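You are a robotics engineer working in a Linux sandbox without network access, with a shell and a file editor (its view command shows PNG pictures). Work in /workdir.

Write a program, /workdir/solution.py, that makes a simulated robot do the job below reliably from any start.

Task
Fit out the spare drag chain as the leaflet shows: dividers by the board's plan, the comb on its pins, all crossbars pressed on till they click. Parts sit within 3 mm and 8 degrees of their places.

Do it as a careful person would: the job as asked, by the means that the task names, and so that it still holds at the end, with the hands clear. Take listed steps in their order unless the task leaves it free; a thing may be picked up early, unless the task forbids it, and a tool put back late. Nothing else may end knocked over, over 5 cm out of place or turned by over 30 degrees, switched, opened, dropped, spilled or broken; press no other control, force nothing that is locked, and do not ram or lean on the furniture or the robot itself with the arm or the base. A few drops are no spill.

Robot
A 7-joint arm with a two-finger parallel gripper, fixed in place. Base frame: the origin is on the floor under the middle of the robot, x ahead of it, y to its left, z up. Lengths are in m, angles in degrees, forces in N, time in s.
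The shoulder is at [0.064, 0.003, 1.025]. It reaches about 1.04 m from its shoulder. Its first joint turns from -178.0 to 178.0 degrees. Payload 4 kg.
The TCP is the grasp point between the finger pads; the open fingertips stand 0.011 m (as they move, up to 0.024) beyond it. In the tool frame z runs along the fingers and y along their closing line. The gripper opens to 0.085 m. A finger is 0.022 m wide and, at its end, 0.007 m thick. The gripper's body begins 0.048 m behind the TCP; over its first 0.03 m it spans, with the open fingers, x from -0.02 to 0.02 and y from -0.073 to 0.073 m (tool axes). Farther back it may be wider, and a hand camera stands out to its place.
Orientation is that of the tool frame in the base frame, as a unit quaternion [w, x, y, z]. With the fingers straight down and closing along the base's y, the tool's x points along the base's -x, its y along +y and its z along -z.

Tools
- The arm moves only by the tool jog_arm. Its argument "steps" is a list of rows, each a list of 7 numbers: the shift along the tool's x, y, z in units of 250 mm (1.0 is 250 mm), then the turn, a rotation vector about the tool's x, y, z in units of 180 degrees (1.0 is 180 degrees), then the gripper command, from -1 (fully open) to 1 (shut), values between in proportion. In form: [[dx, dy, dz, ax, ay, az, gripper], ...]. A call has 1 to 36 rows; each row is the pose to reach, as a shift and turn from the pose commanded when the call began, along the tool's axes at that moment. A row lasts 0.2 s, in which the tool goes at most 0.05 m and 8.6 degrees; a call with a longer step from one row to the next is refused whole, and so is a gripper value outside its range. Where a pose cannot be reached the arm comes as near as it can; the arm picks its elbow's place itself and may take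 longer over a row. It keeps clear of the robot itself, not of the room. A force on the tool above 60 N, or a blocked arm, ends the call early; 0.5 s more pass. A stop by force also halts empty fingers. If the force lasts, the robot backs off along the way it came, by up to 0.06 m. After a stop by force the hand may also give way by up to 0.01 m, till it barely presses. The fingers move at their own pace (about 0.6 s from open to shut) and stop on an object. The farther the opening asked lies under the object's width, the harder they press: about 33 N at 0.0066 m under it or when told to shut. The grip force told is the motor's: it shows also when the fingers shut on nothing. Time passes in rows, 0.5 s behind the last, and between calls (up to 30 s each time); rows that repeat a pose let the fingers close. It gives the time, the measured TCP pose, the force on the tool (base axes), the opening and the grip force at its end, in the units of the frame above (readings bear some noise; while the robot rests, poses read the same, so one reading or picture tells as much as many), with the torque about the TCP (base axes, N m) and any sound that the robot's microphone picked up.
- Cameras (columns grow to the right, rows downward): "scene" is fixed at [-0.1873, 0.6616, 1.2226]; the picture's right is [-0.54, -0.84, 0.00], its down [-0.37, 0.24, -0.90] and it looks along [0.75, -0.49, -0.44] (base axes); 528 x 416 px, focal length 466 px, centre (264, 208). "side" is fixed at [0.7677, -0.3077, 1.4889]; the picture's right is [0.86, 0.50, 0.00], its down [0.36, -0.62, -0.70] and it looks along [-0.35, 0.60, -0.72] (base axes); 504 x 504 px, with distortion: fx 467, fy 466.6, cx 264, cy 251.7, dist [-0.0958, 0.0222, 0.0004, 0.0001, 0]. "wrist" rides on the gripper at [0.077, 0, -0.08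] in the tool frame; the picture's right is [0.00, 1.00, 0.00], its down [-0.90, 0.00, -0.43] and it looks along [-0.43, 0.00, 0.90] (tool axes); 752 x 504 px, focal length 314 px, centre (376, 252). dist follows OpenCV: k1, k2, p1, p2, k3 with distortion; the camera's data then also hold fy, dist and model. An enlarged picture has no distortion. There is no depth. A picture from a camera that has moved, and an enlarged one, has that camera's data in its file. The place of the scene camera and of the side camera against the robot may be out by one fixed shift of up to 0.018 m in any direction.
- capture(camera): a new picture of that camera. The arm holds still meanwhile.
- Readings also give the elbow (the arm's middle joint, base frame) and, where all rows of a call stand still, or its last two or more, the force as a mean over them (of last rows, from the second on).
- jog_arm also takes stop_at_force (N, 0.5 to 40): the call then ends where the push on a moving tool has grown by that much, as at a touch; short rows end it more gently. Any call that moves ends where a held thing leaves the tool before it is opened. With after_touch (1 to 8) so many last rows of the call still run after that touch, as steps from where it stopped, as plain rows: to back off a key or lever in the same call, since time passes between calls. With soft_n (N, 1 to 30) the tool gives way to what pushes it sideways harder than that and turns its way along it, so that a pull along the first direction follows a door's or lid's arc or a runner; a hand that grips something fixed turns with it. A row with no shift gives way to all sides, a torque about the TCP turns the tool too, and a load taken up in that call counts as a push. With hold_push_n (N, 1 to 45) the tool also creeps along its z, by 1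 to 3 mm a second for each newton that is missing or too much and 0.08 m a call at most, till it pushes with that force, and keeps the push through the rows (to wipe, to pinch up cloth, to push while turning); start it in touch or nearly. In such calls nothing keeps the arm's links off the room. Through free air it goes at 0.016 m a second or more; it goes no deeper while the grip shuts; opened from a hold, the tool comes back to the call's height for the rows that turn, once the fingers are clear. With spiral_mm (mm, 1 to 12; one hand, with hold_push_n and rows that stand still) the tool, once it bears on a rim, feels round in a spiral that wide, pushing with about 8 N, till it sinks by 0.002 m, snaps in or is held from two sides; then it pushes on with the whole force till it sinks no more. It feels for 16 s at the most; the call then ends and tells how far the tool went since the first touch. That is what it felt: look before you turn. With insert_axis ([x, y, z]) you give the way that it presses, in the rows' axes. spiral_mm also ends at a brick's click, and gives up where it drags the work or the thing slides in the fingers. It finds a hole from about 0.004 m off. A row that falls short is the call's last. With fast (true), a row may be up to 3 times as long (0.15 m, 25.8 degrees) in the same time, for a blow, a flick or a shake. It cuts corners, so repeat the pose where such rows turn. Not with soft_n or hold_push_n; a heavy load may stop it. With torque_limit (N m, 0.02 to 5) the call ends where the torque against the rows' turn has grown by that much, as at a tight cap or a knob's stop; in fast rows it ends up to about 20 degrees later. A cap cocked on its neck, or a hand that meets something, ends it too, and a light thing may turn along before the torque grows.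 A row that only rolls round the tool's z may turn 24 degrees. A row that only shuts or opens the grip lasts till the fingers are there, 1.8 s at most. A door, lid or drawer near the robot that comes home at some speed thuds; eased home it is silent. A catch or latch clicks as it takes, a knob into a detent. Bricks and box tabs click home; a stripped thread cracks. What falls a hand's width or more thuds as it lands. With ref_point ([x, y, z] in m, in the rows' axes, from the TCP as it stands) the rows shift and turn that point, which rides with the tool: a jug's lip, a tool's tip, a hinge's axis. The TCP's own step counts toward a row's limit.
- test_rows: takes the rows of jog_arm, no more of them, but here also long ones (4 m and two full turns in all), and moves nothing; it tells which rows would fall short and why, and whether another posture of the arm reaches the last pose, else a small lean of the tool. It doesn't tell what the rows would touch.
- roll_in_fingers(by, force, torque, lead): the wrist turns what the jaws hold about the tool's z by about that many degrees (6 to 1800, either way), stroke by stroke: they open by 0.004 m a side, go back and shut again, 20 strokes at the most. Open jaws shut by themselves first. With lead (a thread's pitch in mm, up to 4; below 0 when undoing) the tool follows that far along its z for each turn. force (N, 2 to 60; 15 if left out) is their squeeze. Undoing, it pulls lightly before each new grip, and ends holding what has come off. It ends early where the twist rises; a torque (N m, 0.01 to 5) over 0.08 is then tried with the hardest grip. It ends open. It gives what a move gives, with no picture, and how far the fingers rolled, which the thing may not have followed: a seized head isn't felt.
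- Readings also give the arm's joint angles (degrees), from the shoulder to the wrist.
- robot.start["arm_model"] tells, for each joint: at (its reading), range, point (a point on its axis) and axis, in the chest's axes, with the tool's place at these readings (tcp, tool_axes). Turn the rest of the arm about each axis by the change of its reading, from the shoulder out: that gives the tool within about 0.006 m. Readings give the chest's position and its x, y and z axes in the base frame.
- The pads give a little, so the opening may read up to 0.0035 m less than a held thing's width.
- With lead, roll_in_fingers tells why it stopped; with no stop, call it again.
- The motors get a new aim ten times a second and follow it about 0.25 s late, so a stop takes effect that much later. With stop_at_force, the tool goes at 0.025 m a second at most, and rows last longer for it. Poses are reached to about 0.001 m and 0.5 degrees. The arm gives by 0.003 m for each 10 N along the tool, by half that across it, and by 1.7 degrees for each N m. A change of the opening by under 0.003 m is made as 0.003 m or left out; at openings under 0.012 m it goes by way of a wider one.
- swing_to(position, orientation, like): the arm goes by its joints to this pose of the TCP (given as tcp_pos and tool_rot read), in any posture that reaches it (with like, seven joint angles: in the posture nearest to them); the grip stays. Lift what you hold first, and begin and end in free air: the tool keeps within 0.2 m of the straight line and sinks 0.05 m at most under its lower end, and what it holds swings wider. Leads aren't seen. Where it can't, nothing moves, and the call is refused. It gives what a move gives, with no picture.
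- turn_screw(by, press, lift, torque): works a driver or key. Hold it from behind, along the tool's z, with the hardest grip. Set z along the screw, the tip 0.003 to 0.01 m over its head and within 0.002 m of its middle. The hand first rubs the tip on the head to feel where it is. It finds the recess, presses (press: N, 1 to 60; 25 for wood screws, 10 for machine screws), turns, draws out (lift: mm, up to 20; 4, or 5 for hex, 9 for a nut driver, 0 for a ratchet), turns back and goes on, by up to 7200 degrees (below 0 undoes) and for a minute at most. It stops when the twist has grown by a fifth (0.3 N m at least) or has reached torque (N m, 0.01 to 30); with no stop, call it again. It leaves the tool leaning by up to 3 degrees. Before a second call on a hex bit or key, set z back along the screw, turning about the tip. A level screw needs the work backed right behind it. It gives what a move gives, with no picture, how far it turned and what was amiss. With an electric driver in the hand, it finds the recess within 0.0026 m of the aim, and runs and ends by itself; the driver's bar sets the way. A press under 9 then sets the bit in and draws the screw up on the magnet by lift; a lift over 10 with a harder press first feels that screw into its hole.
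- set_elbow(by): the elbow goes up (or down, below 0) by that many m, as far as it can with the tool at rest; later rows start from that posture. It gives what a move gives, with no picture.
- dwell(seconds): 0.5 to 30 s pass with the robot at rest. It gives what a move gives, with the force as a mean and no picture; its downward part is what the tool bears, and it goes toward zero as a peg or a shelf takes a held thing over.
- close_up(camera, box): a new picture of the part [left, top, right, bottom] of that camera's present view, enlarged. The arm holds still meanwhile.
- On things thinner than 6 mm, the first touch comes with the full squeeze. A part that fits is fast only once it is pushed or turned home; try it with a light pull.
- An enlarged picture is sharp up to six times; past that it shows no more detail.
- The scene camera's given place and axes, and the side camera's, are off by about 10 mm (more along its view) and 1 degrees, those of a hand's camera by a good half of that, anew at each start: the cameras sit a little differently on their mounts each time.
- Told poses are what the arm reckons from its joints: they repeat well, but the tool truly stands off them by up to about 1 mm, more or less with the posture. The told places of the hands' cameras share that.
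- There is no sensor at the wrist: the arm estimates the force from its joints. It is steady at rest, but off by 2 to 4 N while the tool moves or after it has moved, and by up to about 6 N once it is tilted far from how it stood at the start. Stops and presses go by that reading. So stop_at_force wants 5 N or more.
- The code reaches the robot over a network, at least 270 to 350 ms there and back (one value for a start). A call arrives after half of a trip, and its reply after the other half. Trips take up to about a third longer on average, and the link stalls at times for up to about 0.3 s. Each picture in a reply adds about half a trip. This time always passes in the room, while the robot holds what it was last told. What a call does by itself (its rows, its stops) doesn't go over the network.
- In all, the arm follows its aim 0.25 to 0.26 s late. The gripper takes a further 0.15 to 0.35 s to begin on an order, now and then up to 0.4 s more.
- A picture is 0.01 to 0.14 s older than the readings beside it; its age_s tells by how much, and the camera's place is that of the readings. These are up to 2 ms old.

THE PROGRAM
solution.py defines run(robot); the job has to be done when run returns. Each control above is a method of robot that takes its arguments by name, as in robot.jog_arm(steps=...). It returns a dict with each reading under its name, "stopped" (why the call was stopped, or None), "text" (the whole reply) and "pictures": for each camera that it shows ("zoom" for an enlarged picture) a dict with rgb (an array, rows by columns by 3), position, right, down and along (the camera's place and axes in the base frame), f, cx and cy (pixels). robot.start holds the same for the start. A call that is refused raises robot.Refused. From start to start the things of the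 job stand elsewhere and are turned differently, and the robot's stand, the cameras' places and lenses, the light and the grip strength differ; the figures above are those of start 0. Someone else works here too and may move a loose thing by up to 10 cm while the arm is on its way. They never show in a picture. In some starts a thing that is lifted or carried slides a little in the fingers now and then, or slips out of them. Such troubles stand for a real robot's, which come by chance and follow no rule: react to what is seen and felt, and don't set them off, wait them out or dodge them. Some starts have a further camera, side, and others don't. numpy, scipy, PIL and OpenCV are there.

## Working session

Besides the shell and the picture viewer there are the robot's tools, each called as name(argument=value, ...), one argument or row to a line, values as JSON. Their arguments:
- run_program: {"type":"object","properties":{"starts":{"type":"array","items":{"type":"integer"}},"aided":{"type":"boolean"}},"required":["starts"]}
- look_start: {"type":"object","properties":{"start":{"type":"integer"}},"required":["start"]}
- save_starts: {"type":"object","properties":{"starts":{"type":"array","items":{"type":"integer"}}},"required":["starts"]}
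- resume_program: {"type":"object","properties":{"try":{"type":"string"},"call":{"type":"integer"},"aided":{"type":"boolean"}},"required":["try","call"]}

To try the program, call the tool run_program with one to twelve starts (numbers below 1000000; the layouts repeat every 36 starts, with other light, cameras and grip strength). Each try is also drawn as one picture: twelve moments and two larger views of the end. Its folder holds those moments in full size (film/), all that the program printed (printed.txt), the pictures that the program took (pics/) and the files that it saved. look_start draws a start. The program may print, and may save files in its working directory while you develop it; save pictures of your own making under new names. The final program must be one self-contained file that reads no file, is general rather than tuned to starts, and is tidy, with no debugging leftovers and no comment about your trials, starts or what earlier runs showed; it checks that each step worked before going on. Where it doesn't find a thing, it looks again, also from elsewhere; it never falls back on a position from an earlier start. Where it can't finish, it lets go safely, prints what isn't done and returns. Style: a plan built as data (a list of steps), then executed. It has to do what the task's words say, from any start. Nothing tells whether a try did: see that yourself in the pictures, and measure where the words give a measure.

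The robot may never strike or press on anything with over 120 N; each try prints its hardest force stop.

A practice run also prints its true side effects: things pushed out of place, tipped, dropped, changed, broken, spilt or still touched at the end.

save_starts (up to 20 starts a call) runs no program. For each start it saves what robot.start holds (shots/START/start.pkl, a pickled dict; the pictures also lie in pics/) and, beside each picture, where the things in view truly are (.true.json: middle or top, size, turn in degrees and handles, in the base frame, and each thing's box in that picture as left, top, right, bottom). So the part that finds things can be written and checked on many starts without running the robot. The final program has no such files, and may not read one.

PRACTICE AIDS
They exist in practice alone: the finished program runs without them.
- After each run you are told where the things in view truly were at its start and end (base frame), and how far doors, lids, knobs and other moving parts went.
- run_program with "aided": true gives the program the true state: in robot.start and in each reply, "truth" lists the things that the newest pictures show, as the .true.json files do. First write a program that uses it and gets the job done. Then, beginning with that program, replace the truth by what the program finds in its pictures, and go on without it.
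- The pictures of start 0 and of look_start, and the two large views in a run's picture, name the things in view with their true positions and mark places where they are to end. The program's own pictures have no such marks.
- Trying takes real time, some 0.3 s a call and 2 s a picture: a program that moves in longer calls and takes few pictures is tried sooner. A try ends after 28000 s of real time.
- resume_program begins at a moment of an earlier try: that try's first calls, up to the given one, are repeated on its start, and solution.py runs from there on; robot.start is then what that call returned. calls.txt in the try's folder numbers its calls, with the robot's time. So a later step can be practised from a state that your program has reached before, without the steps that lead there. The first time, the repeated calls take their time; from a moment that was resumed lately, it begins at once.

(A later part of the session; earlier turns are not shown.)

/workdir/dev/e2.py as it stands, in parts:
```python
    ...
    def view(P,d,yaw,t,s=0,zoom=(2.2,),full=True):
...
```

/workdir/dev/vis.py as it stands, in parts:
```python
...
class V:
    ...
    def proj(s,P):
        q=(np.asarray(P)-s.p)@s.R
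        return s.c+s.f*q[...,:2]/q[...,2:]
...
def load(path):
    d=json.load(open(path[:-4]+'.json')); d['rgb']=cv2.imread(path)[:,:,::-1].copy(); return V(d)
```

```bash
cd /workdir; python3 -c "
import sys; sys.path.insert(0,'dev')
from vis import *
L=pickle.load(open('runs/010_start0/log.pkl','rb'))
ims=[]
for k,(p,R,pic) in enumerate(L):
    v=V(pic); ax=0 if k<2 else 1
    if k%2==0: xs=np.arange(-0.04,0.04,0.0002); zs=np.arange(-0.05,0.07,0.0002); st=0.01
    else: xs=np.arange(-0.14,0.14,0.0006); zs=np.arange(-0.29,0.07,0.0006); st=0.04
    X,Z=np.meshgrid(xs,zs); P=p+X[...,None]*R[:,ax]+Z[...,None]*R[:,2]
    m=v.proj(P).astype(np.float32); o=cv2.remap(v.rgb,m[...,0],m[...,1],cv2.INTER_CUBIC); o=(255*(o/255.)**0.6).astype(np.uint8)[:600,:,::-1].copy()
    r=xs[1]-xs[0]
    for u in np.arange(np.ceil(xs[0]/st)*st,xs[-1],st):
        x=int((u-xs[0])/r); cv2.line(o,(x,0),(x,600),(0,0,255),1) if abs(u)<1e-6 else cv2.line(o,(x,0),(x,8),(0,0,255),1); cv2.putText(o,f'{u*1000:.0f}',(x-10,20),0,0.35,(0,0,255),1)
    for u in np.arange(np.ceil(zs[0]/st)*st,zs[-1],st):
        y=int((u-zs[0])/r); cv2.line(o,(0,y),(8,y),(0,0,255),1); cv2.putText(o,f'{u*1000:.0f}',(10,y+4),0,0.35,(0,0,255),1)
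    ims.append(o)
cv2.imwrite('pics/m1.png',np.hstack(ims))
"
```

```text
(no output)
```

View /workdir/pics/m1.png

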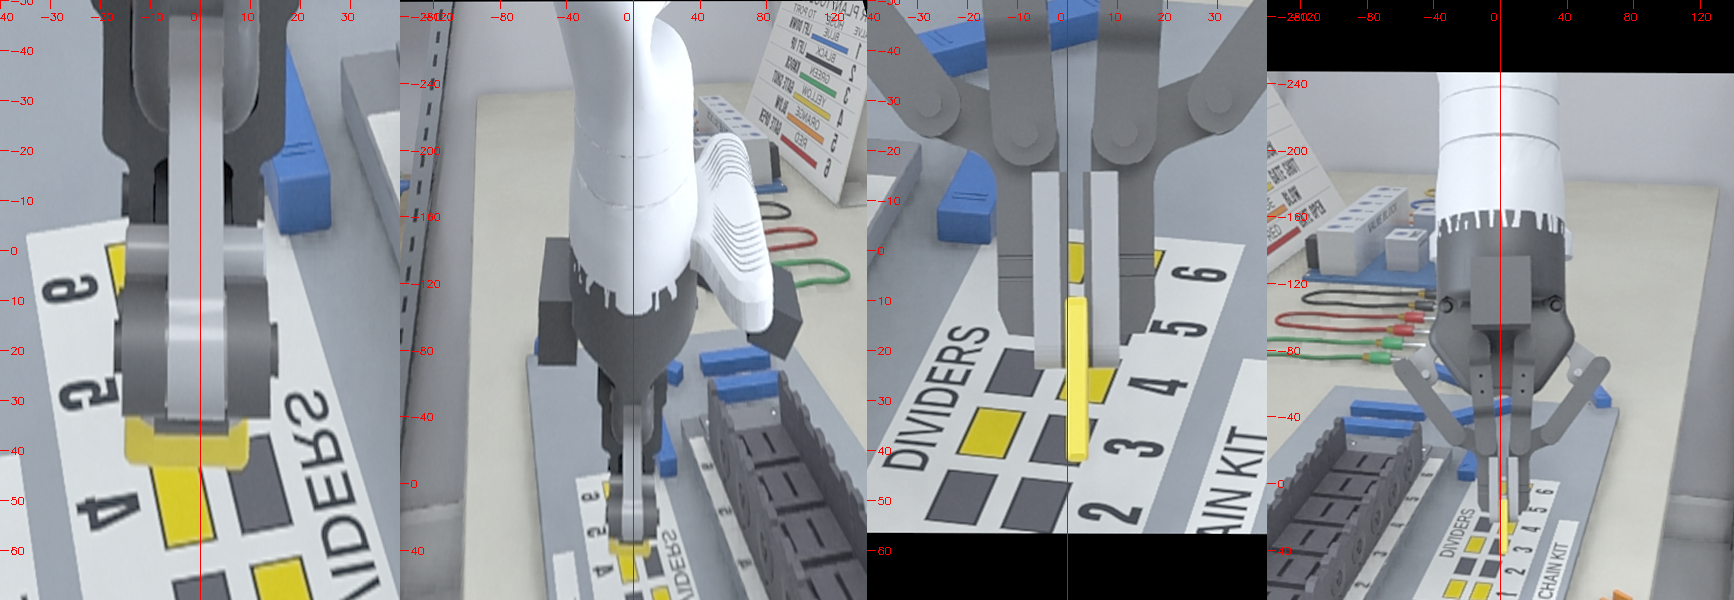

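```bash
mkdir -p /workdir/src; cd /workdir; cat > src/a_head.py <<'E'
"""Fit out the spare drag chain: dividers by the board's plan, the comb, then the crossbars.

Lengths are in mm and angles in degrees; metres appear only in calls to the robot.
The kit frame has its origin in the middle of the board's top, u (x) along the chain from
link 1 to link 6, v (y) from the plan label toward the leaflet, and z up.
"""
from dataclasses import dataclass
from itertools import product

import cv2
import numpy as np
from scipy.ndimage import map_coordinates
from scipy.optimize import least_squares
from scipy.spatial.transform import Rotation


class Trouble(Exception):
    """A step did not work out."""


# ---------------------------------------------------------------- geometry

UP = np.array([0.0, 0.0, 1.0])
DOWN = np.diag([1.0, -1.0, -1.0])       # fingers down, hand camera on the +x side


def vec(*values):
    return np.array(values, float)


def turn(axis, angle):
    return Rotation.from_euler(axis, angle, degrees=True).as_matrix()


def spin(rotvec):
    return Rotation.from_rotvec(rotvec, degrees=True).as_matrix()


def rotvec_of(R):
    return Rotation.from_matrix(R).as_rotvec(degrees=True)


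def wrap(angle):
    return (angle + 180.0) % 360.0 - 180.0


def azimuth(v):
    return float(np.degrees(np.arctan2(v[1], v[0])))


def angle_between(a, b):
    return float(np.degrees(np.arctan2(np.linalg.norm(np.cross(a, b)), np.dot(a, b))))


def corners(xs, ys, zs):
    return np.array(list(product(xs, ys, zs)), float)


class Pose:
    """A rigid transform; `a @ b` chains two, `a(points)` maps points."""

    def __init__(self, p=(0, 0, 0), R=np.eye(3)):
        self.p, self.R = np.array(p, float), np.array(R, float)

    def __matmul__(self, other):
        return Pose(self(other.p), self.R @ other.R)

    def __call__(self, points):
        return np.asarray(points, float) @ self.R.T + self.p

    def inv(self):
        return Pose(-self.R.T @ self.p, self.R.T)

    def shifted(self, by):
        return Pose(self.p + by, self.R)

    def nudged(self, x):
        """Moved by x[:3] and turned by x[3:], both in its own axes."""
        return self @ Pose(x[:3], spin(x[3:6]))

E
cat > src/b_model.py <<'E'

# ---------------------------------------------------------------- the kit's dimensions

BENCH_HEIGHT = 750.0                     # where the search for the board begins
BENCH_Z = -9.0                           # bench top in the kit frame
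BOARD = (310.0, 150.0)                   # half length, half width
LABEL_Z = 1.0
LABEL = (-60.0, 140.0, -117.6, -42.6)    # rectangles are (u from, u to, v from, v to)
NAME_TAG = (-75.0, 75.0, -144.2, -128.2)
CELL = (12.3, 6.65)
CELL_U = [-40.0 + 32.0 * k for k in range(6)]
CELL_V = [-89.1, -69.7]
PLATE, PLATE_Z = (-165.0, 165.0, -15.0, 95.0), 12.0
CHAIN, CHAIN_Z = (-131.0, 131.0, 2.0, 78.0), 52.0
CHAIN_V = 40.0
LINK_U = [43.65 * (k - 2.5) for k in range(6)]
SLOT_V = [CHAIN_V - 11.0, CHAIN_V + 11.0]
FLOOR_Z = 20.5
PIN_U = -149.0
HOLDERS = list(product((-215.0, -265.0), (90.0, 5.0, -80.0)))


def cell_rect(link, row):
    u, v = CELL_U[link], CELL_V[row]
    return u - CELL[0], u + CELL[0], v - CELL[1], v + CELL[1]

E
cat > src/c_view.py <<'E'

# ---------------------------------------------------------------- pictures

class View:
    """One picture with its camera; `mount` corrects the told place of the camera."""

    def __init__(self, picture, mount=Pose()):
        axes = np.column_stack([picture['right'], picture['down'], picture['along']])
        self.told = Pose(1000 * np.array(picture['position']), Rotation.from_matrix(axes).as_matrix())
        self.camera = self.told @ mount
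        self.rgb = np.asarray(picture['rgb'], np.float32)
        self.f = float(picture['f'])
        self.centre = vec(picture['cx'], picture['cy']) - 0.5
        self.size = vec(self.rgb.shape[1], self.rgb.shape[0])

    def project(self, points):
        q = (points - self.camera.p) @ self.camera.R
        return self.centre + self.f * q[..., :2] / np.maximum(q[..., 2:], 1.0)

    def on_level(self, pixels, z):
        """Where the rays through these pixels meet the level z."""
        pixels = np.asarray(pixels, float)
        rays = np.concatenate([(pixels - self.centre) / self.f, np.ones_like(pixels[..., :1])], -1)
        rays = rays @ self.camera.R.T
        return self.camera.p + rays * (z - self.camera.p[2]) / np.minimum(rays[..., 2:], -1e-3)

    def inside(self, pixels, margin=2.0):
        return np.all((pixels >= margin) & (pixels <= self.size - 1 - margin), axis=-1)

    def from_above(self, image, frame, rect, z, cell):
        """The image redrawn on a level grid of the frame: rows along v, columns along u."""
        u, v = np.meshgrid(np.arange(rect[0], rect[1], cell), np.arange(rect[2], rect[3], cell))
        pixels = self.project(frame(np.stack([u, v, np.full_like(u, z)], -1))).astype(np.float32)
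        pixels = np.clip(pixels, -10, self.size.astype(np.float32) + 10)
        drawn = cv2.remap(image, pixels[..., 0], pixels[..., 1], cv2.INTER_LINEAR)
        return drawn, self.inside(pixels, 0.0)


def sample(image, pixels):
    return map_coordinates(image, [pixels[..., 1], pixels[..., 0]], order=1, mode='nearest')

E
cat > src/d_kit.py <<'E'

# ---------------------------------------------------------------- finding the board

def kit_drawing(rect, cell):
    """How the board looks from above in the blue channel, whatever its plan."""
    fine = 4
    u, v = np.meshgrid((np.arange(fine * len(np.arange(rect[0], rect[1], cell))) - 1.5) * cell / fine + rect[0],
                       (np.arange(fine * len(np.arange(rect[2], rect[3], cell))) - 1.5) * cell / fine + rect[2])
    drawing = np.full(u.shape, 125.0, np.float32)
    patches = [(PLATE, 140), (CHAIN, 45), (LABEL, 200), (NAME_TAG, 180)]
    patches += [(cell_rect(link, row), 55) for link, row in product(range(6), range(2))]
    for (u0, u1, v0, v1), shade in patches:
        drawing[(u >= u0) & (u < u1) & (v >= v0) & (v < v1)] = shade
    return cv2.resize(drawing, None, fx=1 / fine, fy=1 / fine, interpolation=cv2.INTER_AREA)


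def match_drawing(view, frame, rect, reach, cell):
    """Slide the drawing's rect up to `reach` about the frame; gives the score and the frame."""
    reach = cell * round(reach / cell)
    blue = cv2.GaussianBlur(view.rgb[..., 2], (0, 0), 0.8)
    wide = (rect[0] - reach, rect[1] + reach, rect[2] - reach, rect[3] + reach)
    drawn, seen = view.from_above(blue, frame, wide, LABEL_Z, cell)
    if seen.mean() < 0.02:
        return -1.0, frame
    drawn[~seen] = np.median(drawn[seen])
    drawn += np.indices(drawn.shape).sum(0) % 2 * 4      # so that no patch is quite blank
    scores = cv2.matchTemplate(np.sqrt(drawn), np.sqrt(kit_drawing(rect, cell)), cv2.TM_CCOEFF_NORMED)
    _, score, _, (column, row) = cv2.minMaxLoc(scores)
    return score, frame @ Pose((column * cell - reach, row * cell - reach, 0))


def spot_kit(view, near, reach):
    """Search a picture for the board at any turn; gives the score and the rough kit frame."""
    rect = (-180.0, 180.0, -150.0, 110.0)
    by_score = lambda found: found[0]
    rough = [match_drawing(view, Pose(near, turn('z', yaw)), rect, reach, 8.0) for yaw in range(0, 360, 6)]
    fine = [match_drawing(view, frame @ Pose(R=turn('z', yaw)), rect, 16.0, 4.0)
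            for _, frame in sorted(rough, key=by_score)[-4:] for yaw in np.arange(-4.5, 5, 1.5)]
    return max(fine, key=by_score)

E
cat > dev/t1.py <<'E'
import glob,time,pickle,json
exec(''.join(open(f).read() for f in sorted(glob.glob('src/[a-d]_*.py'))))
def true_kit(i):
    T={}
    for f in glob.glob(f'shots/{i}/pics/*.true.json'):
        for t in json.load(open(f))['things']: T[(t['name'],tuple(t['centre']))]=t
    d=[t for t in T.values() if 'divider' in t['name']]
    R=turn('z',d[0]['yaw']); p=np.mean([t['centre'] for t in d],0)*1000-R@vec(-240,5,15)
    return Pose(p,R)
if __name__=='__main__':
  for i in range(40):
    s=pickle.load(open(f'shots/{i}/start.pkl','rb')); K=true_kit(i); out=[]; t=time.time()
    for c,p in s['pictures'].items():
        sc,F=spot_kit(View(p),(300,0,750),750); E=K.inv()@F
        out.append(f'{c} {sc:.2f} {np.linalg.norm(E.p[:2]):4.0f} {azimuth(E.R[:,0]):4.0f}')
    print(i,' | '.join(out),round(time.time()-t,1))
E
python3 dev/t1.py
```

```text
0 scene 0.68  111 -179 | wrist 0.68  132 -180 | side 0.71   96  179 1.8
1 scene 0.73  413 -162 | wrist 0.67  110 -178 | side 0.69   10   -2 1.6
2 scene 0.64  351  161 | wrist 0.68  100  178 | side 0.71  103  180 1.5
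3 scene 0.64  153  179 | wrist 0.66  141 -178 | side 0.72   16   -2 1.6
4 scene 0.63  189  174 | wrist 0.14  579   19 | side 0.69   93  177 1.6
5 scene 0.64  397  168 | wrist 0.43  864  134 | side 0.69   95  176 1.6
6 scene 0.65  213  176 | wrist 0.64  422  -45 | side 0.66  126  180 1.6
7 scene 0.50  555   -6 | wrist 0.59  758 -162 | side 0.66  520 -180 1.7
8 scene 0.63  197 -179 | wrist 0.59  586   78 | side 0.78   17   -1 1.7
9 scene 0.66  161 -178 | wrist 0.68    1   -2 | side 0.63  506  165 1.8
10 scene 0.65  340  172 | wrist 0.67   10   -0 | side 0.73  100  178 1.9
11 scene 0.66  556   -0 | wrist 0.67   10    1 | side 0.73   19   -2 2.0
12 scene 0.68  548    0 | wrist 0.65    8   -0 | side 0.68  112  177 1.9
13 scene 0.62  480   -2 | wrist 0.65  128  180 | side 0.66  139 -180 1.9
14 scene 0.70  111  180 | wrist 0.64  115  180 | side 0.69  132  180 1.9
15 scene 0.63  312 -136 | wrist 0.71   10    0 | side 0.41  562   51 1.9
16 scene 0.63  380  120 | wrist 0.64  117 -180 | side 0.64  101 -177 1.8
17 scene 0.69  426  168 | wrist 0.65  115  180 | side 0.58  503  180 1.8
18 scene 0.65  217  177 | wrist 0.70    4   -0 | side 0.68  122  180 1.8
19 scene 0.64  157 -180 | wrist 0.62  327   78 | side 0.81   22   -0 1.9
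20 scene 0.66  189  180 | wrist 0.63  106  178 | side 0.72  102  177 1.8
21 scene 0.64  153 -178 | wrist 0.46  843  152 | side 0.61  476  131 1.8
22 scene 0.57  749    2 | wrist 0.65  372   74 | side 0.67  105  180 1.8
23 scene 0.79   10   -0 | wrist 0.61  346   72 | side 0.77    8    0 1.9
24 scene 0.65  150 -178 | wrist 0.63  531   74 | side 0.68  123  178 1.8
25 scene 0.64  206 -180 | wrist 0.66  110 -180 | side 0.70  102  180 1.9
26 scene 0.65  144  172 | wrist 0.65  490  136 | side 0.76   13    0 1.8
27 scene 0.69  106 -179 | wrist 0.59  537   74 | side 0.63  163 -179 1.8
28 scene 0.61  356  153 | wrist 0.31  781  138 | side 0.67  136 -179 1.7
29 scene 0.66  146 -178 | wrist 0.67  116 -180 | side 0.62  461  180 1.8
30 scene 0.60  174  180 | wrist 0.63  523   72 | side 0.67   28   -5 1.7
31 scene 0.63  573 -154 | wrist 0.67   19   -3 | side 0.71   10   -0 1.7
32 scene 0.68  140  179 | wrist 0.59  507   75 | side 0.74   94  180 1.7
33 scene 0.65  126  176 | wrist 0.58  709  -93 | side 0.67  131  178 1.8
34 scene 0.63  175  177 | wrist 0.66  104  178 | side 0.70  117  179 1.7
35 scene 0.64  623 -179 | wrist 0.67  127  180 | side 0.76   11   -3 1.8
36 scene 0.63  372  147 | wrist 0.65  482   70 | side 0.69  124 -180 1.8
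37 scene 0.64  183  177 | wrist 0.72    9   -0 | side 0.74   89 -180 1.8
38 scene 0.42  468  -36 | wrist 0.66  126 -179 | side 0.68  129 -178 1.8
39 scene 0.68  110  180 | wrist 0.62  445   72 | side 0.74    4   -3 1.8
```

```bash
cd /workdir; python3 - <<'E'
s=open('src/d_kit.py').read()
a=s.index('def match_drawing')
s=s[:a]+'''def fine_detail(image, cell):
    """Local contrast alone: large light and dark areas and the exposure drop out."""
    image = np.sqrt(image + 5)
    detail = image - cv2.GaussianBlur(image, (0, 0), 10.0 / cell)
    return detail / np.sqrt(cv2.GaussianBlur(detail ** 2, (0, 0), 20.0 / cell) + 0.5)


def match_drawing(view, frames, rect, reach, cell):
    """Slide the drawing's rect up to `reach` about each frame; gives the best score and frame."""
    reach = cell * round(reach / cell)
    wide = (rect[0] - reach, rect[1] + reach, rect[2] - reach, rect[3] + reach)
    drawing = fine_detail(kit_drawing(rect, cell), cell)
    blue = cv2.GaussianBlur(view.rgb[..., 2], (0, 0), 0.8)
    best = (-1.0, frames[0])
    for frame in frames:
        drawn, seen = view.from_above(blue, frame, wide, LABEL_Z, cell)
        drawn[~seen] = blue.mean()
        detail = fine_detail(drawn, cell) + (np.indices(drawn.shape).sum(0) % 2 * 0.2).astype(np.float32)
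        scores = cv2.matchTemplate(detail, drawing, cv2.TM_CCOEFF_NORMED)
        _, score, _, (column, row) = cv2.minMaxLoc(scores)
        if score > best[0]:
            best = (score, frame @ Pose((column * cell - reach, row * cell - reach, 0)))
    return best


def spot_kit(view, near, reach):
    """Search a picture for the board at any turn; gives the score and the rough kit frame."""
    rect = (-90.0, 155.0, -150.0, 30.0)
    _, frame = match_drawing(view, [Pose(near, turn('z', yaw)) for yaw in range(0, 360, 5)], rect, reach, 5.0)
    return match_drawing(view, [frame @ Pose(R=turn('z', yaw)) for yaw in range(-4, 5)], rect, 12.0, 2.5)

'''
open('src/d_kit.py','w').write(s)
E
python3 dev/t1.py
```

```text
0 scene 0.60    8   -0 | wrist 0.59    5   -0 | side 0.71   12   -0 3.6
1 scene 0.48  487   20 | wrist 0.49  611  135 | side 0.43  516  -44 3.8
2 scene 0.54    7   -1 | wrist 0.60    8   -0 | side 0.62   12   -0 3.6
3 scene 0.42  671  165 | wrist 0.49  723  135 | side 0.68   16   -0 3.6
4 scene 0.36  174  180 | wrist 0.57    4   -0 | side 0.60   25   -1 3.7
5 scene 0.47  665    6 | wrist 0.49  679  135 | side 0.59   11   -0 3.8
6 scene 0.42  459  -10 | wrist 0.71    5   -1 | side 0.57   21   -0 4.0
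7 scene 0.58   20   -0 | wrist 0.40    5   -0 | side 0.64    4    1 4.1
8 scene 0.41  478  -19 | wrist 0.41  533  180 | side 0.71   15   -0 4.2
9 scene 0.45  679    9 | wrist 0.52    6    1 | side 0.52   18   -0 4.0
10 scene 0.47  642    5 | wrist 0.68   11   -0 | side 0.65   20   -0 3.8
11 scene 0.43  669    1 | wrist 0.59   11   -0 | side 0.68   20   -0 3.9
12 scene 0.41   26   -0 | wrist 0.66    7    1 | side 0.55    9   -1 4.1
13 scene 0.45  465   15 | wrist 0.46  573  135 | side 0.45    4    1 4.4
14 scene 0.52   40    1 | wrist 0.50    8    1 | side 0.58   28    1 4.1
15 scene 0.43  493   -5 | wrist 0.64    9   -0 | side 0.65    8   -0 4.1
16 scene 0.44  496   -4 | wrist 0.61    4   -0 | side 0.66    6   -0 3.8
17 scene 0.43  629   -4 | wrist 0.63    4   -0 | side 0.39  540  -26 3.9
18 scene 0.48  475   -4 | wrist 0.73    3   -0 | side 0.50   20   -1 3.8
19 scene 0.41  581  -11 | wrist 0.56    5   -0 | side 0.74   21   -0 4.0
20 scene 0.42  420  -53 | wrist 0.64    4   -0 | side 0.66    0   -1 4.0
21 scene 0.45  733    6 | wrist 0.69    5   -1 | side 0.64   22   -0 4.4
22 scene 0.46   30    1 | wrist 0.44  571 -161 | side 0.61    2   -1 4.2
23 scene 0.59   17   -0 | wrist 0.46  757  135 | side 0.71    7   -0 4.0
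24 scene 0.44  602  -24 | wrist 0.35  489  180 | side 0.58    8   -0 3.8
25 scene 0.44  457  -25 | wrist 0.55    3   -1 | side 0.57   17   -0 3.8
26 scene 0.48   18   -1 | wrist 0.62    9   -0 | side 0.72   13   -0 3.7
27 scene 0.53   30   -1 | wrist 0.56   10   -0 | side 0.34  391  -36 3.9
28 scene 0.46  732   21 | wrist 0.70    8   -0 | side 0.47  377  -34 3.9
29 scene 0.50   40   -1 | wrist 0.55   15   -0 | side 0.42  690  -22 3.8
30 scene 0.42  424  -40 | wrist 0.50   10   -1 | side 0.69    5   -0 3.9
31 scene 0.48  533   20 | wrist 0.52   12   -0 | side 0.74   12   -0 4.2
32 scene 0.46  339   19 | wrist 0.45  770 -160 | side 0.39  700   -0 4.0
33 scene 0.41  628    5 | wrist 0.44  546  180 | side 0.52   12   -0 4.3
34 scene 0.45  658   -4 | wrist 0.67    6   -0 | side 0.58   16   -0 4.2
35 scene 0.43  341  -55 | wrist 0.56    5   -0 | side 0.72    7   -1 4.1
36 scene 0.40  581   14 | wrist 0.59    0   -1 | side 0.63   17   -0 3.9
37 scene 0.41  510  180 | wrist 0.72   10   -0 | side 0.64   14    1 3.9
38 scene 0.42  492  117 | wrist 0.60   12   -0 | side 0.57   21   -0 3.9
39 scene 0.74    3   -0 | wrist 0.46  635 -161 | side 0.70    8   -0 4.4
```

```bash
cd /workdir; cat >> src/d_kit.py <<'E'

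def label_edges():
    """Points on the printed edges of the labels, and the directions from light to dark there."""
    points, normals = [], []
    rects = [(LABEL, 1), (NAME_TAG, 1)] + [(cell_rect(*cell), -1) for cell in product(range(6), range(2))]
    for (u0, u1, v0, v1), sign in rects:
        for u in np.linspace(u0 + 3, u1 - 3, int((u1 - u0) / 6)):
            points += [(u, v0, LABEL_Z), (u, v1, LABEL_Z)]
            normals += [(0, -sign, 0), (0, sign, 0)]
        for v in np.linspace(v0 + 3, v1 - 3, int((v1 - v0) / 4)):
            points += [(u0, v, LABEL_Z), (u1, v, LABEL_Z)]
            normals += [(-sign, 0, 0), (sign, 0, 0)]
    return np.array(points, float), np.array(normals, float)


def measure_edges(view, kit, reach):
    """Find the labels' edges near where the kit frame puts them.

    Gives kit points, the pixels at which they are seen and the directions across them."""
    points, normals = label_edges()
    offsets = np.linspace(-reach, reach, 31)
    along = np.cross(normals, UP)
    grid = (points[:, None, None] + offsets[:, None, None] * normals[:, None, None]
            + np.linspace(-1.5, 1.5, 5)[:, None] * along[:, None, None])
    pixels = view.project(kit(grid))
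    profile = sample(cv2.GaussianBlur(view.rgb[..., 2], (0, 0), 0.8), pixels).mean(2)
    drop = np.maximum(profile[:, :-2] - profile[:, 2:], 0)
    weight = np.maximum(drop - 0.6 * drop.max(1, keepdims=True), 0) + 1e-9
    offset = weight @ offsets[1:-1] / weight.sum(1)
    spread = np.sqrt((weight * (offsets[1:-1] - offset[:, None]) ** 2).sum(1) / weight.sum(1))
    light, dark = profile[:, :8].mean(1), profile[:, -8:].mean(1)
    good = (view.inside(pixels).all((1, 2)) & (light > 1.1 * dark) & (light > 0.4 * np.percentile(light, 90))
            & (np.abs(offset) < 0.75 * reach) & (spread < 0.35 * reach))
    found = points[good] + offset[good, None] * normals[good]
    seen = view.project(kit(found))
    tangent = view.project(kit(found + along[good])) - seen
    across = tangent[:, ::-1] * (1, -1) / np.linalg.norm(tangent, axis=1, keepdims=True)
    return points[good], seen, across


def fit_labels(views, guesses, mount, free_mount):
    """Fit the kit frame, and on request the camera's mount, to the labels in these views.

    Each view has its own first guess of the frame. Gives the frame, the mount and, for each
    view, the share of the label's edge points that agree."""
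    kit, start = guesses[0], mount
    prior = vec(*[8.0] * 3, *[1.0] * 3) if free_mount else np.full(6, 1e-3)

    def state(x):
        return guesses[0] @ Pose(x[:3], turn('z', x[3])), start.nudged(x[4:] * prior)

    def misfits(x, edges):
        kit, mount = state(x)
        out = []
        for view, (points, seen, across) in zip(views, edges):
            view.camera = view.told @ mount
            depth = (kit(points) - view.camera.p) @ view.camera.R[:, 2]
            out.append(((view.project(kit(points)) - seen) * across).sum(1) * depth / view.f)
        return out

    x = np.zeros(10)
    for stage, reach in enumerate((3.5, 2.5, 2.0)):
        edges = [measure_edges(view, kit if stage else guess, reach) for view, guess in zip(views, guesses)]
        x = least_squares(lambda x: np.concatenate(misfits(x, edges) + [0.01 * x[:4], 0.3 * x[4:]]),
                          x, loss='soft_l1', f_scale=0.3).x
        kit, mount = state(x)
        errors = misfits(x, edges)
    total = len(label_edges()[0])
    return kit, mount, [np.sum(np.abs(e) < 0.8) / total for e in errors]

E
cat > src/g_arm.py <<'E'

# ---------------------------------------------------------------- the arm

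CAMERA_IN_TOOL = Pose((77.0, 0.0, -80.7), turn('y', -25.5))
FULL_OPENING = 85.0


class Arm:
    """Moves in absolute poses, and keeps track of what the arm can reach."""

    def __init__(self, robot):
        self.robot = robot
        self.opening = FULL_OPENING
        self.read(robot.start)
        self.aim = self.tool
        model = robot.start['arm_model']
        joints = 1000 * np.array(model['point'])
        self.shoulder = vec(*joints[0][:2], joints[1][2]) + 1000 * np.array(robot.start['chest position'])
        self.upper_arm = np.linalg.norm(joints[3] - joints[1])
        self.forearm = np.linalg.norm(joints[5] - joints[3])
        self.hand = np.linalg.norm(1000 * np.array(model['tcp']) - joints[5])

    def read(self, reply):
        w, x, y, z = reply['tool_rot']
        self.tool = Pose(1000 * np.array(reply['tcp_pos']), Rotation.from_quat([x, y, z, w]).as_matrix())
        self.width = 1000 * reply['width']
        self.force = np.array(reply['contact_force'], float)
        self.heard = str(reply.get('heard', ''))
        self.joints = reply['joint angles']

    def bearing(self, point):
        return azimuth(point - self.shoulder)

    def heading(self, pose):
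        """The side on which the hand camera stands; 0 is away from the robot."""
        level = pose.R[:, 0] + np.cross(UP, pose.R[:, 1])
        return wrap(azimuth(level) - self.bearing(pose.p))

    def strain(self, pose):
        """0 for an easy pose, 1 and more for one at or past the arm's limits."""
        to_wrist = pose.p - self.hand * pose.R[:, 2] - self.shoulder
        span = np.linalg.norm(to_wrist)
        stretch = (span / (self.upper_arm + self.forearm) - 0.93) / 0.05
        if stretch >= 1:
            return stretch
        lift = np.arccos(np.clip((self.upper_arm ** 2 + span ** 2 - self.forearm ** 2)
                                 / (2 * self.upper_arm * span), -1, 1))
        side = np.cross(to_wrist, UP)
        side /= np.linalg.norm(side)
        forearm = to_wrist - spin(np.degrees(lift) * side) @ to_wrist * self.upper_arm / span
        bend = angle_between(forearm, pose.R[:, 2]) * np.sign(np.cross(pose.R[:, 2], forearm) @ side)
        return max(0.0, stretch, (330 - span) / 60, (30 - bend) / 18, (bend - 100) / 12,
                   (abs(self.heading(pose)) - 120) / 35)

    def swing(self, goal):
        """Go by the joints into the plain elbow-up posture."""
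        x, y, z, w = Rotation.from_matrix(goal.R).as_quat()
        like = [-0.0 + self.bearing(goal.p), 20.0, 0.0, 80.0, 0.0, 70.0, self.heading(goal)]
        reply = self.robot.swing_to(position=(goal.p / 1000).tolist(), orientation=[w, x, y, z], like=like)
        self.read(reply)
        self.aim = self.tool

    def path(self, goal, pace):
        """Poses from the present aim to the goal; the wrist never rolls through its end stop."""
        start = self.aim
        roll = (self.heading(goal) - self.heading(start)
                + wrap(self.bearing(goal.p) - self.bearing(start.p)))
        lean = rotvec_of((turn('z', roll) @ start.R).T @ goal.R)
        count = int(max(np.linalg.norm(goal.p - start.p) / pace, (abs(roll) + np.linalg.norm(lean)) / 8)) + 1
        return [Pose(start.p + t * (goal.p - start.p), turn('z', t * roll) @ start.R @ spin(t * lean))
                for t in np.arange(1, count + 1) / count]

    def follow(self, poses, pushing=False, **options):
        """Run through the poses; False if the arm was stopped or fell short.

        In free air the measured pose then serves as the aim; while pushing, the two differ."""
        grip = float(np.clip(1 - 2 * self.opening / FULL_OPENING, -1, 1))
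        for first in range(0, len(poses), 20):
            chunk = poses[first:first + 20]
            steps = [self.aim.inv() @ pose for pose in chunk]
            rows = [[*(step.p / 250).tolist(), *(rotvec_of(step.R) / 180).tolist(), grip] for step in steps]
            reply = self.robot.jog_arm(steps=rows, **options)
            self.read(reply)
            if reply['stopped'] or 'out of reach' in reply['text']:
                self.aim = self.tool
                return False
            self.aim = chunk[-1]
        if not pushing:
            self.aim = self.tool
        return True

    def go(self, *goals, pace=45.0, settle=1, **options):
        start, poses = self.aim, []
        for goal in goals:
            poses += self.path(goal, pace)
            self.aim = goal
        self.aim = start
        return self.follow(poses + poses[-1:] * settle, **options)

    def set_opening(self, opening, pushing=False):
        self.opening = opening
        self.follow([self.aim] * 3, pushing)

    def viewpoint(self, target, distance, heading, pitch):
        """The tool pose at which the target lies a little above the middle of the hand's picture."""
        R = turn('z', self.bearing(target) + heading) @ turn('y', pitch) @ DOWN
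        sight = R @ CAMERA_IN_TOOL.R @ turn('y', 12) @ UP
        return Pose(target - distance * sight - R @ CAMERA_IN_TOOL.p, R)

E
cat > dev/e6.py <<'E'
import pickle
def run(robot):
    arm=Arm(robot); log={}
    def pic(tag,box=None):
        p=robot.capture(camera='wrist')['pictures']['wrist'] if box is None else robot.close_up(camera='wrist',box=[float(b) for b in box])['pictures']['zoom']
        log[tag]=p; return p
    def go(g,tag=''):
        ok=arm.go(g); print(tag,ok,round(arm.strain(g),2),np.round(arm.tool.p-g.p,1),arm.joints)
    hints=[spot_kit(View(p),(300,0,750),750) for p in robot.start['pictures'].values()]
    sc,F=max(hints,key=lambda h:h[0])
    arm.go(Pose((*arm.tool.p[:2],1110),arm.tool.R))
    az=arm.bearing(F((40,-80,0))) if sc>0.5 else arm.bearing(arm.tool.p)
    arm.swing(Pose(arm.shoulder*(1,1,0)+turn('z',az)@vec(430,0,1110),turn('z',az)@turn('y',-20)@DOWN)); print(arm.joints)
    v=View(pic('over')); sc2,kit=spot_kit(v,vec(*v.camera.p[:2],750),500); print('score',sc,sc2)
    views=[];guesses=[]
    for k,(h,t) in enumerate([(0,-15),(75,-5),(0,12),(-75,-5)]):
        go(arm.viewpoint(kit((40,-85,0)),240,h,t),f'cal{k}')
        v=View(pic(f'cal{k}',[376-250,10,376+250,345])); views.append(v)
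        s,g=match_drawing(v,[kit@Pose(R=turn('z',y)) for y in np.arange(-2,2.1,1)],(-70,150,-150,-35),25,1.0); guesses.append(g); print(round(s,2),np.round((kit.inv()@g).p,1))
    kit,mount,share=fit_labels(views,guesses,Pose(),True)
    print('kit',np.round(kit.p,2),azimuth(kit.R[:,0]),'mount',np.round(mount.p,2),np.round(rotvec_of(mount.R),2),np.round(share,2))
    log['kit']=(kit.p,kit.R); log['mount']=(mount.p,mount.R)
    def kview(u,v,h,yaw,t):
        R=kit.R@turn('z',yaw)@turn('y',t)@DOWN; return Pose(kit((u,v,h))-R@CAMERA_IN_TOOL.p,R)
    go(kview(30,-110,400,90,-20),'survey'); pic('survey')
    go(kview(-100,50,240,90,-20),'left'); pic('left',[226,140,526,340]); pic('left_full')
    go(kview(100,50,240,90,-20),'right'); pic('right',[226,140,526,340]); pic('right_full')
    go(kview(220,-60,260,90,-20),'barsA'); pic('barsA',[76,0,676,400])
    go(kview(300,-20,240,150,-10),'barsB'); pic('barsB',[76,0,676,400])
    go(kview(-120,-100,240,90,-10),'combA'); pic('combA',[126,0,626,335])
    go(kview(-200,-110,240,150,0),'combB'); pic('combB',[126,0,626,335])
    pickle.dump(log,open('log.pkl','wb'))
E
cat src/[a-g]_*.py dev/e6.py > solution.py
```

```text
(no output)
```

run_program(
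  starts=[0,4],
)

```text
start 0: the program ran to its end; ended at 52 s after 27 calls; force stops 0; side effects: none; picture: runs/011_start0/film.png
truly, at the start (base frame, m): yellow divider middle [0.407, 0.555, 0.764], turned -45.0 degrees; yellow divider middle [0.371, 0.59, 0.764], turned -45.0 degrees; yellow divider middle [0.346, 0.495, 0.764], turned -45.0 degrees; yellow divider middle [0.311, 0.53, 0.764], turned -45.0 degrees; yellow divider middle [0.286, 0.435, 0.764], turned -45.0 degrees; yellow divider middle [0.251, 0.47, 0.764], turned -45.0 degrees; strain relief comb middle [0.32, 0.261, 0.753], turned -169.0 degrees; blue crossbar middle [0.689, 0.244, 0.754], turned -45.0 degrees; blue crossbar middle [0.718, 0.216, 0.754], turned -45.0 degrees; blue crossbar middle [0.773, 0.108, 0.745], turned -77.0 degrees; blue crossbar middle [0.584, 0.198, 0.754], turned -135.0 degrees; blue crossbar middle [0.663, 0.14, 0.754], turned -2.0 degrees; blue crossbar middle [0.646, 0.016, 0.751], turned -115.0 degrees; chain kit board middle [0.495, 0.339, 0.748], turned -45.0 degrees
truly, at the end (base frame, m): yellow divider middle [0.407, 0.555, 0.764], turned -45.0 degrees; yellow divider middle [0.371, 0.59, 0.764], turned -45.0 degrees; yellow divider middle [0.346, 0.495, 0.764], turned -45.0 degrees; yellow divider middle [0.311, 0.53, 0.764], turned -45.0 degrees; yellow divider middle [0.286, 0.435, 0.764], turned -45.0 degrees; yellow divider middle [0.251, 0.47, 0.764], turned -45.0 degrees; strain relief comb middle [0.32, 0.261, 0.753], turned -169.0 degrees; blue crossbar middle [0.689, 0.244, 0.754], turned -45.0 degrees; blue crossbar middle [0.718, 0.216, 0.754], turned -45.0 degrees; blue crossbar middle [0.773, 0.108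, 0.745], turned -77.0 degrees; blue crossbar middle [0.584, 0.198, 0.754], turned -135.0 degrees; blue crossbar middle [0.663, 0.14, 0.754], turned -2.0 degrees; blue crossbar middle [0.646, 0.016, 0.751], turned -115.0 degrees; chain kit board middle [0.495, 0.339, 0.748], turned -45.0 degrees; spare drag chain middle [0.523, 0.368, 0.775], turned -45.0 degrees
[15.1, 2.4, -16.0, 95.8, 0.9, 62.1, -0.3]
score 0.7056648135185242 0.7870656847953796
cal0 True 0.2 [ 0.4  0.9 -0. ] [19.8, 18.1, -13.6, 120.8, 9.7, 26.6, -9.4]
0.62 [-1.  0.  0.]
cal1 True 0.0 [ 0.6 -0.1  0.5] [-0.6, 34.6, -37.5, 95.6, 18.8, 55.5, 63.7]
0.63 [-2.  7.  0.]
cal2 True 0.0 [-0.6 -0.2 -0.6] [23.5, 40.6, -13.6, 77.0, 8.4, 75.5, -6.7]
0.64 [-1.  0.  0.]
cal3 True 0.0 [0.4 0.2 0.8] [43.4, 29.4, 7.7, 96.2, 1.6, 54.1, -81.7]
0.62 [-7. -3.  0.]
kit [494.78 338.82 749.24] -44.96013392332894 mount [-4.79  1.49 -8.85] [ 0.21 -0.11 -0.82] [0.99 0.98 0.99 0.99]
survey True 0.0 [-0.5 -0.6 -0.1] [21.6, 0.9, -4.0, 109.3, -8.7, 51.0, 23.6]
left True 0.1 [-1.  -0.6 -2. ] [46.6, 30.8, -3.5, 101.1, 7.1, 28.8, -9.7]
right True 0.0 [ 0.9 -0.1 -0.1] [14.8, 34.7, -14.4, 94.8, 2.5, 32.5, 18.0]
barsA True 0.0 [-0.7 -0.4  0.1] [-11.4, 30.4, -22.8, 100.3, -1.8, 35.4, 39.6]
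barsB True 0.06 [-0.3  0.  -0.8] [-9.3, 60.0, -30.7, 42.1, 16.3, 83.4, 95.3]
combA True 0.0 [ 0.8  1.6 -0.3] [55.5, 16.6, 2.3, 119.7, 1.4, 34.0, -9.7]
combB True 0.0 [ 0.7  0.8 -0.7] [43.7, 23.2, -14.3, 106.1, 7.4, 51.6, 43.6]

start 4: the program ran to its end; ended at 51 s after 27 calls; force stops 0; side effects: none; picture: runs/011_start4/film.png
truly, at the start (base frame, m): yellow divider middle [0.407, 0.626, 0.764], turned -45.0 degrees; yellow divider middle [0.371, 0.661, 0.764], turned -45.0 degrees; yellow divider middle [0.346, 0.566, 0.764], turned -45.0 degrees; yellow divider middle [0.311, 0.601, 0.764], turned -45.0 degrees; yellow divider middle [0.286, 0.506, 0.764], turned -45.0 degrees; yellow divider middle [0.251, 0.541, 0.764], turned -45.0 degrees; strain relief comb middle [0.332, 0.491, 0.762], turned 158.0 degrees; blue crossbar middle [0.689, 0.315, 0.754], turned -45.0 degrees; blue crossbar middle [0.718, 0.286, 0.754], turned -45.0 degrees; blue crossbar middle [0.761, 0.196, 0.745], turned 120.0 degrees; blue crossbar middle [0.624, 0.238, 0.754], turned 104.0 degrees; blue crossbar middle [0.568, 0.112, 0.753], turned -7.0 degrees; blue crossbar middle [0.702, 0.111, 0.745], turned 121.0 degrees
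truly, at the end (base frame, m): yellow divider middle [0.407, 0.626, 0.764], turned -45.0 degrees; yellow divider middle [0.371, 0.661, 0.764], turned -45.0 degrees; yellow divider middle [0.346, 0.566, 0.764], turned -45.0 degrees; yellow divider middle [0.311, 0.601, 0.764], turned -45.0 degrees; yellow divider middle [0.286, 0.506, 0.764], turned -45.0 degrees; yellow divider middle [0.251, 0.541, 0.764], turned -45.0 degrees; strain relief comb middle [0.332, 0.491, 0.762], turned 158.0 degrees; blue crossbar middle [0.689, 0.315, 0.754], turned -45.0 degrees; blue crossbar middle [0.718, 0.286, 0.754], turned -45.0 degrees; blue crossbar middle [0.761, 0.196, 0.745], turned 120.0 degrees; blue crossbar middle [0.624, 0.238, 0.754], turned 104.0 degrees; blue crossbar middle [0.568, 0.112, 0.753], turned -7.0 degrees; blue crossbar middle [0.702, 0.111, 0.745], turned 121.0 degrees; chain kit board middle [0.495, 0.41, 0.748], turned -45.0 degrees; spare drag chain middle [0.523, 0.438, 0.775], turned -45.0 degrees
[35.7, 2.1, -5.4, 95.9, 0.4, 62.2, -0.3]
score 0.599364697933197 0.7841793298721313
cal0 True 0.03 [-0.4  0.4 -0. ] [35.2, 22.0, -4.9, 113.6, 3.0, 29.4, -2.6]
0.67 [1. 1. 0.]
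cal1 True 0.0 [ 0.2  0.7 -0.3] [15.4, 37.6, -28.6, 86.7, 14.2, 58.6, 68.6]
0.67 [ 2. -5.  0.]
cal2 True 0.0 [-0.3 -0.1  0.2] [36.5, 45.7, -5.8, 65.7, 4.0, 80.9, -2.9]
0.65 [1. 1. 0.]
cal3 True 0.0 [ 0.5  0.5 -0.3] [56.2, 34.7, 16.6, 87.4, -5.3, 58.2, -75.3]
0.66 [7. 4. 0.]
kit [494.01 411.05 749.59] -44.84148812317979 mount [ 3.66  5.03 -5.31] [0.4  0.25 0.38] [1.   1.   1.   0.97]
survey True 0.0 [-1.3 -0.6 -0.3] [38.4, 5.7, 1.6, 103.9, -3.6, 50.5, 10.2]
left True 0.0 [0.9 0.8 0.8] [55.1, 36.4, 1.3, 89.4, 3.7, 34.5, -11.6]
right True 0.0 [-0.9 -1.2 -0.1] [27.1, 37.4, -7.4, 88.3, 0.2, 34.9, 12.5]
barsA True 0.0 [ 0.6 -0.   0.3] [2.8, 30.5, -15.6, 98.3, -3.7, 34.6, 33.0]
barsB True 0.17 [ 0.   0.  -0.4] [-1.3, 60.0, -26.0, 40.4, 12.5, 82.9, 91.1]
combA True 0.0 [-0.1  0.6  1.2] [63.0, 22.5, 3.9, 109.7, 1.7, 38.0, -15.5]
combB True 0.0 [ 0.2  0.2 -0.6] [49.8, 29.9, -14.3, 94.7, 8.4, 56.5, 38.3]
```

```bash
cd /workdir; sed -i "s/ok=arm.go(g); print(tag.*/ok=arm.go(g); ok or print(tag,'short',arm.strain(g),arm.joints)/; s/; print(round(s,2),np.round((kit.inv()@g).p,1))//; s/; print(arm.joints)//" dev/e6.py; cat src/[a-g]_*.py dev/e6.py > solution.py
```

```text
(no output)
```

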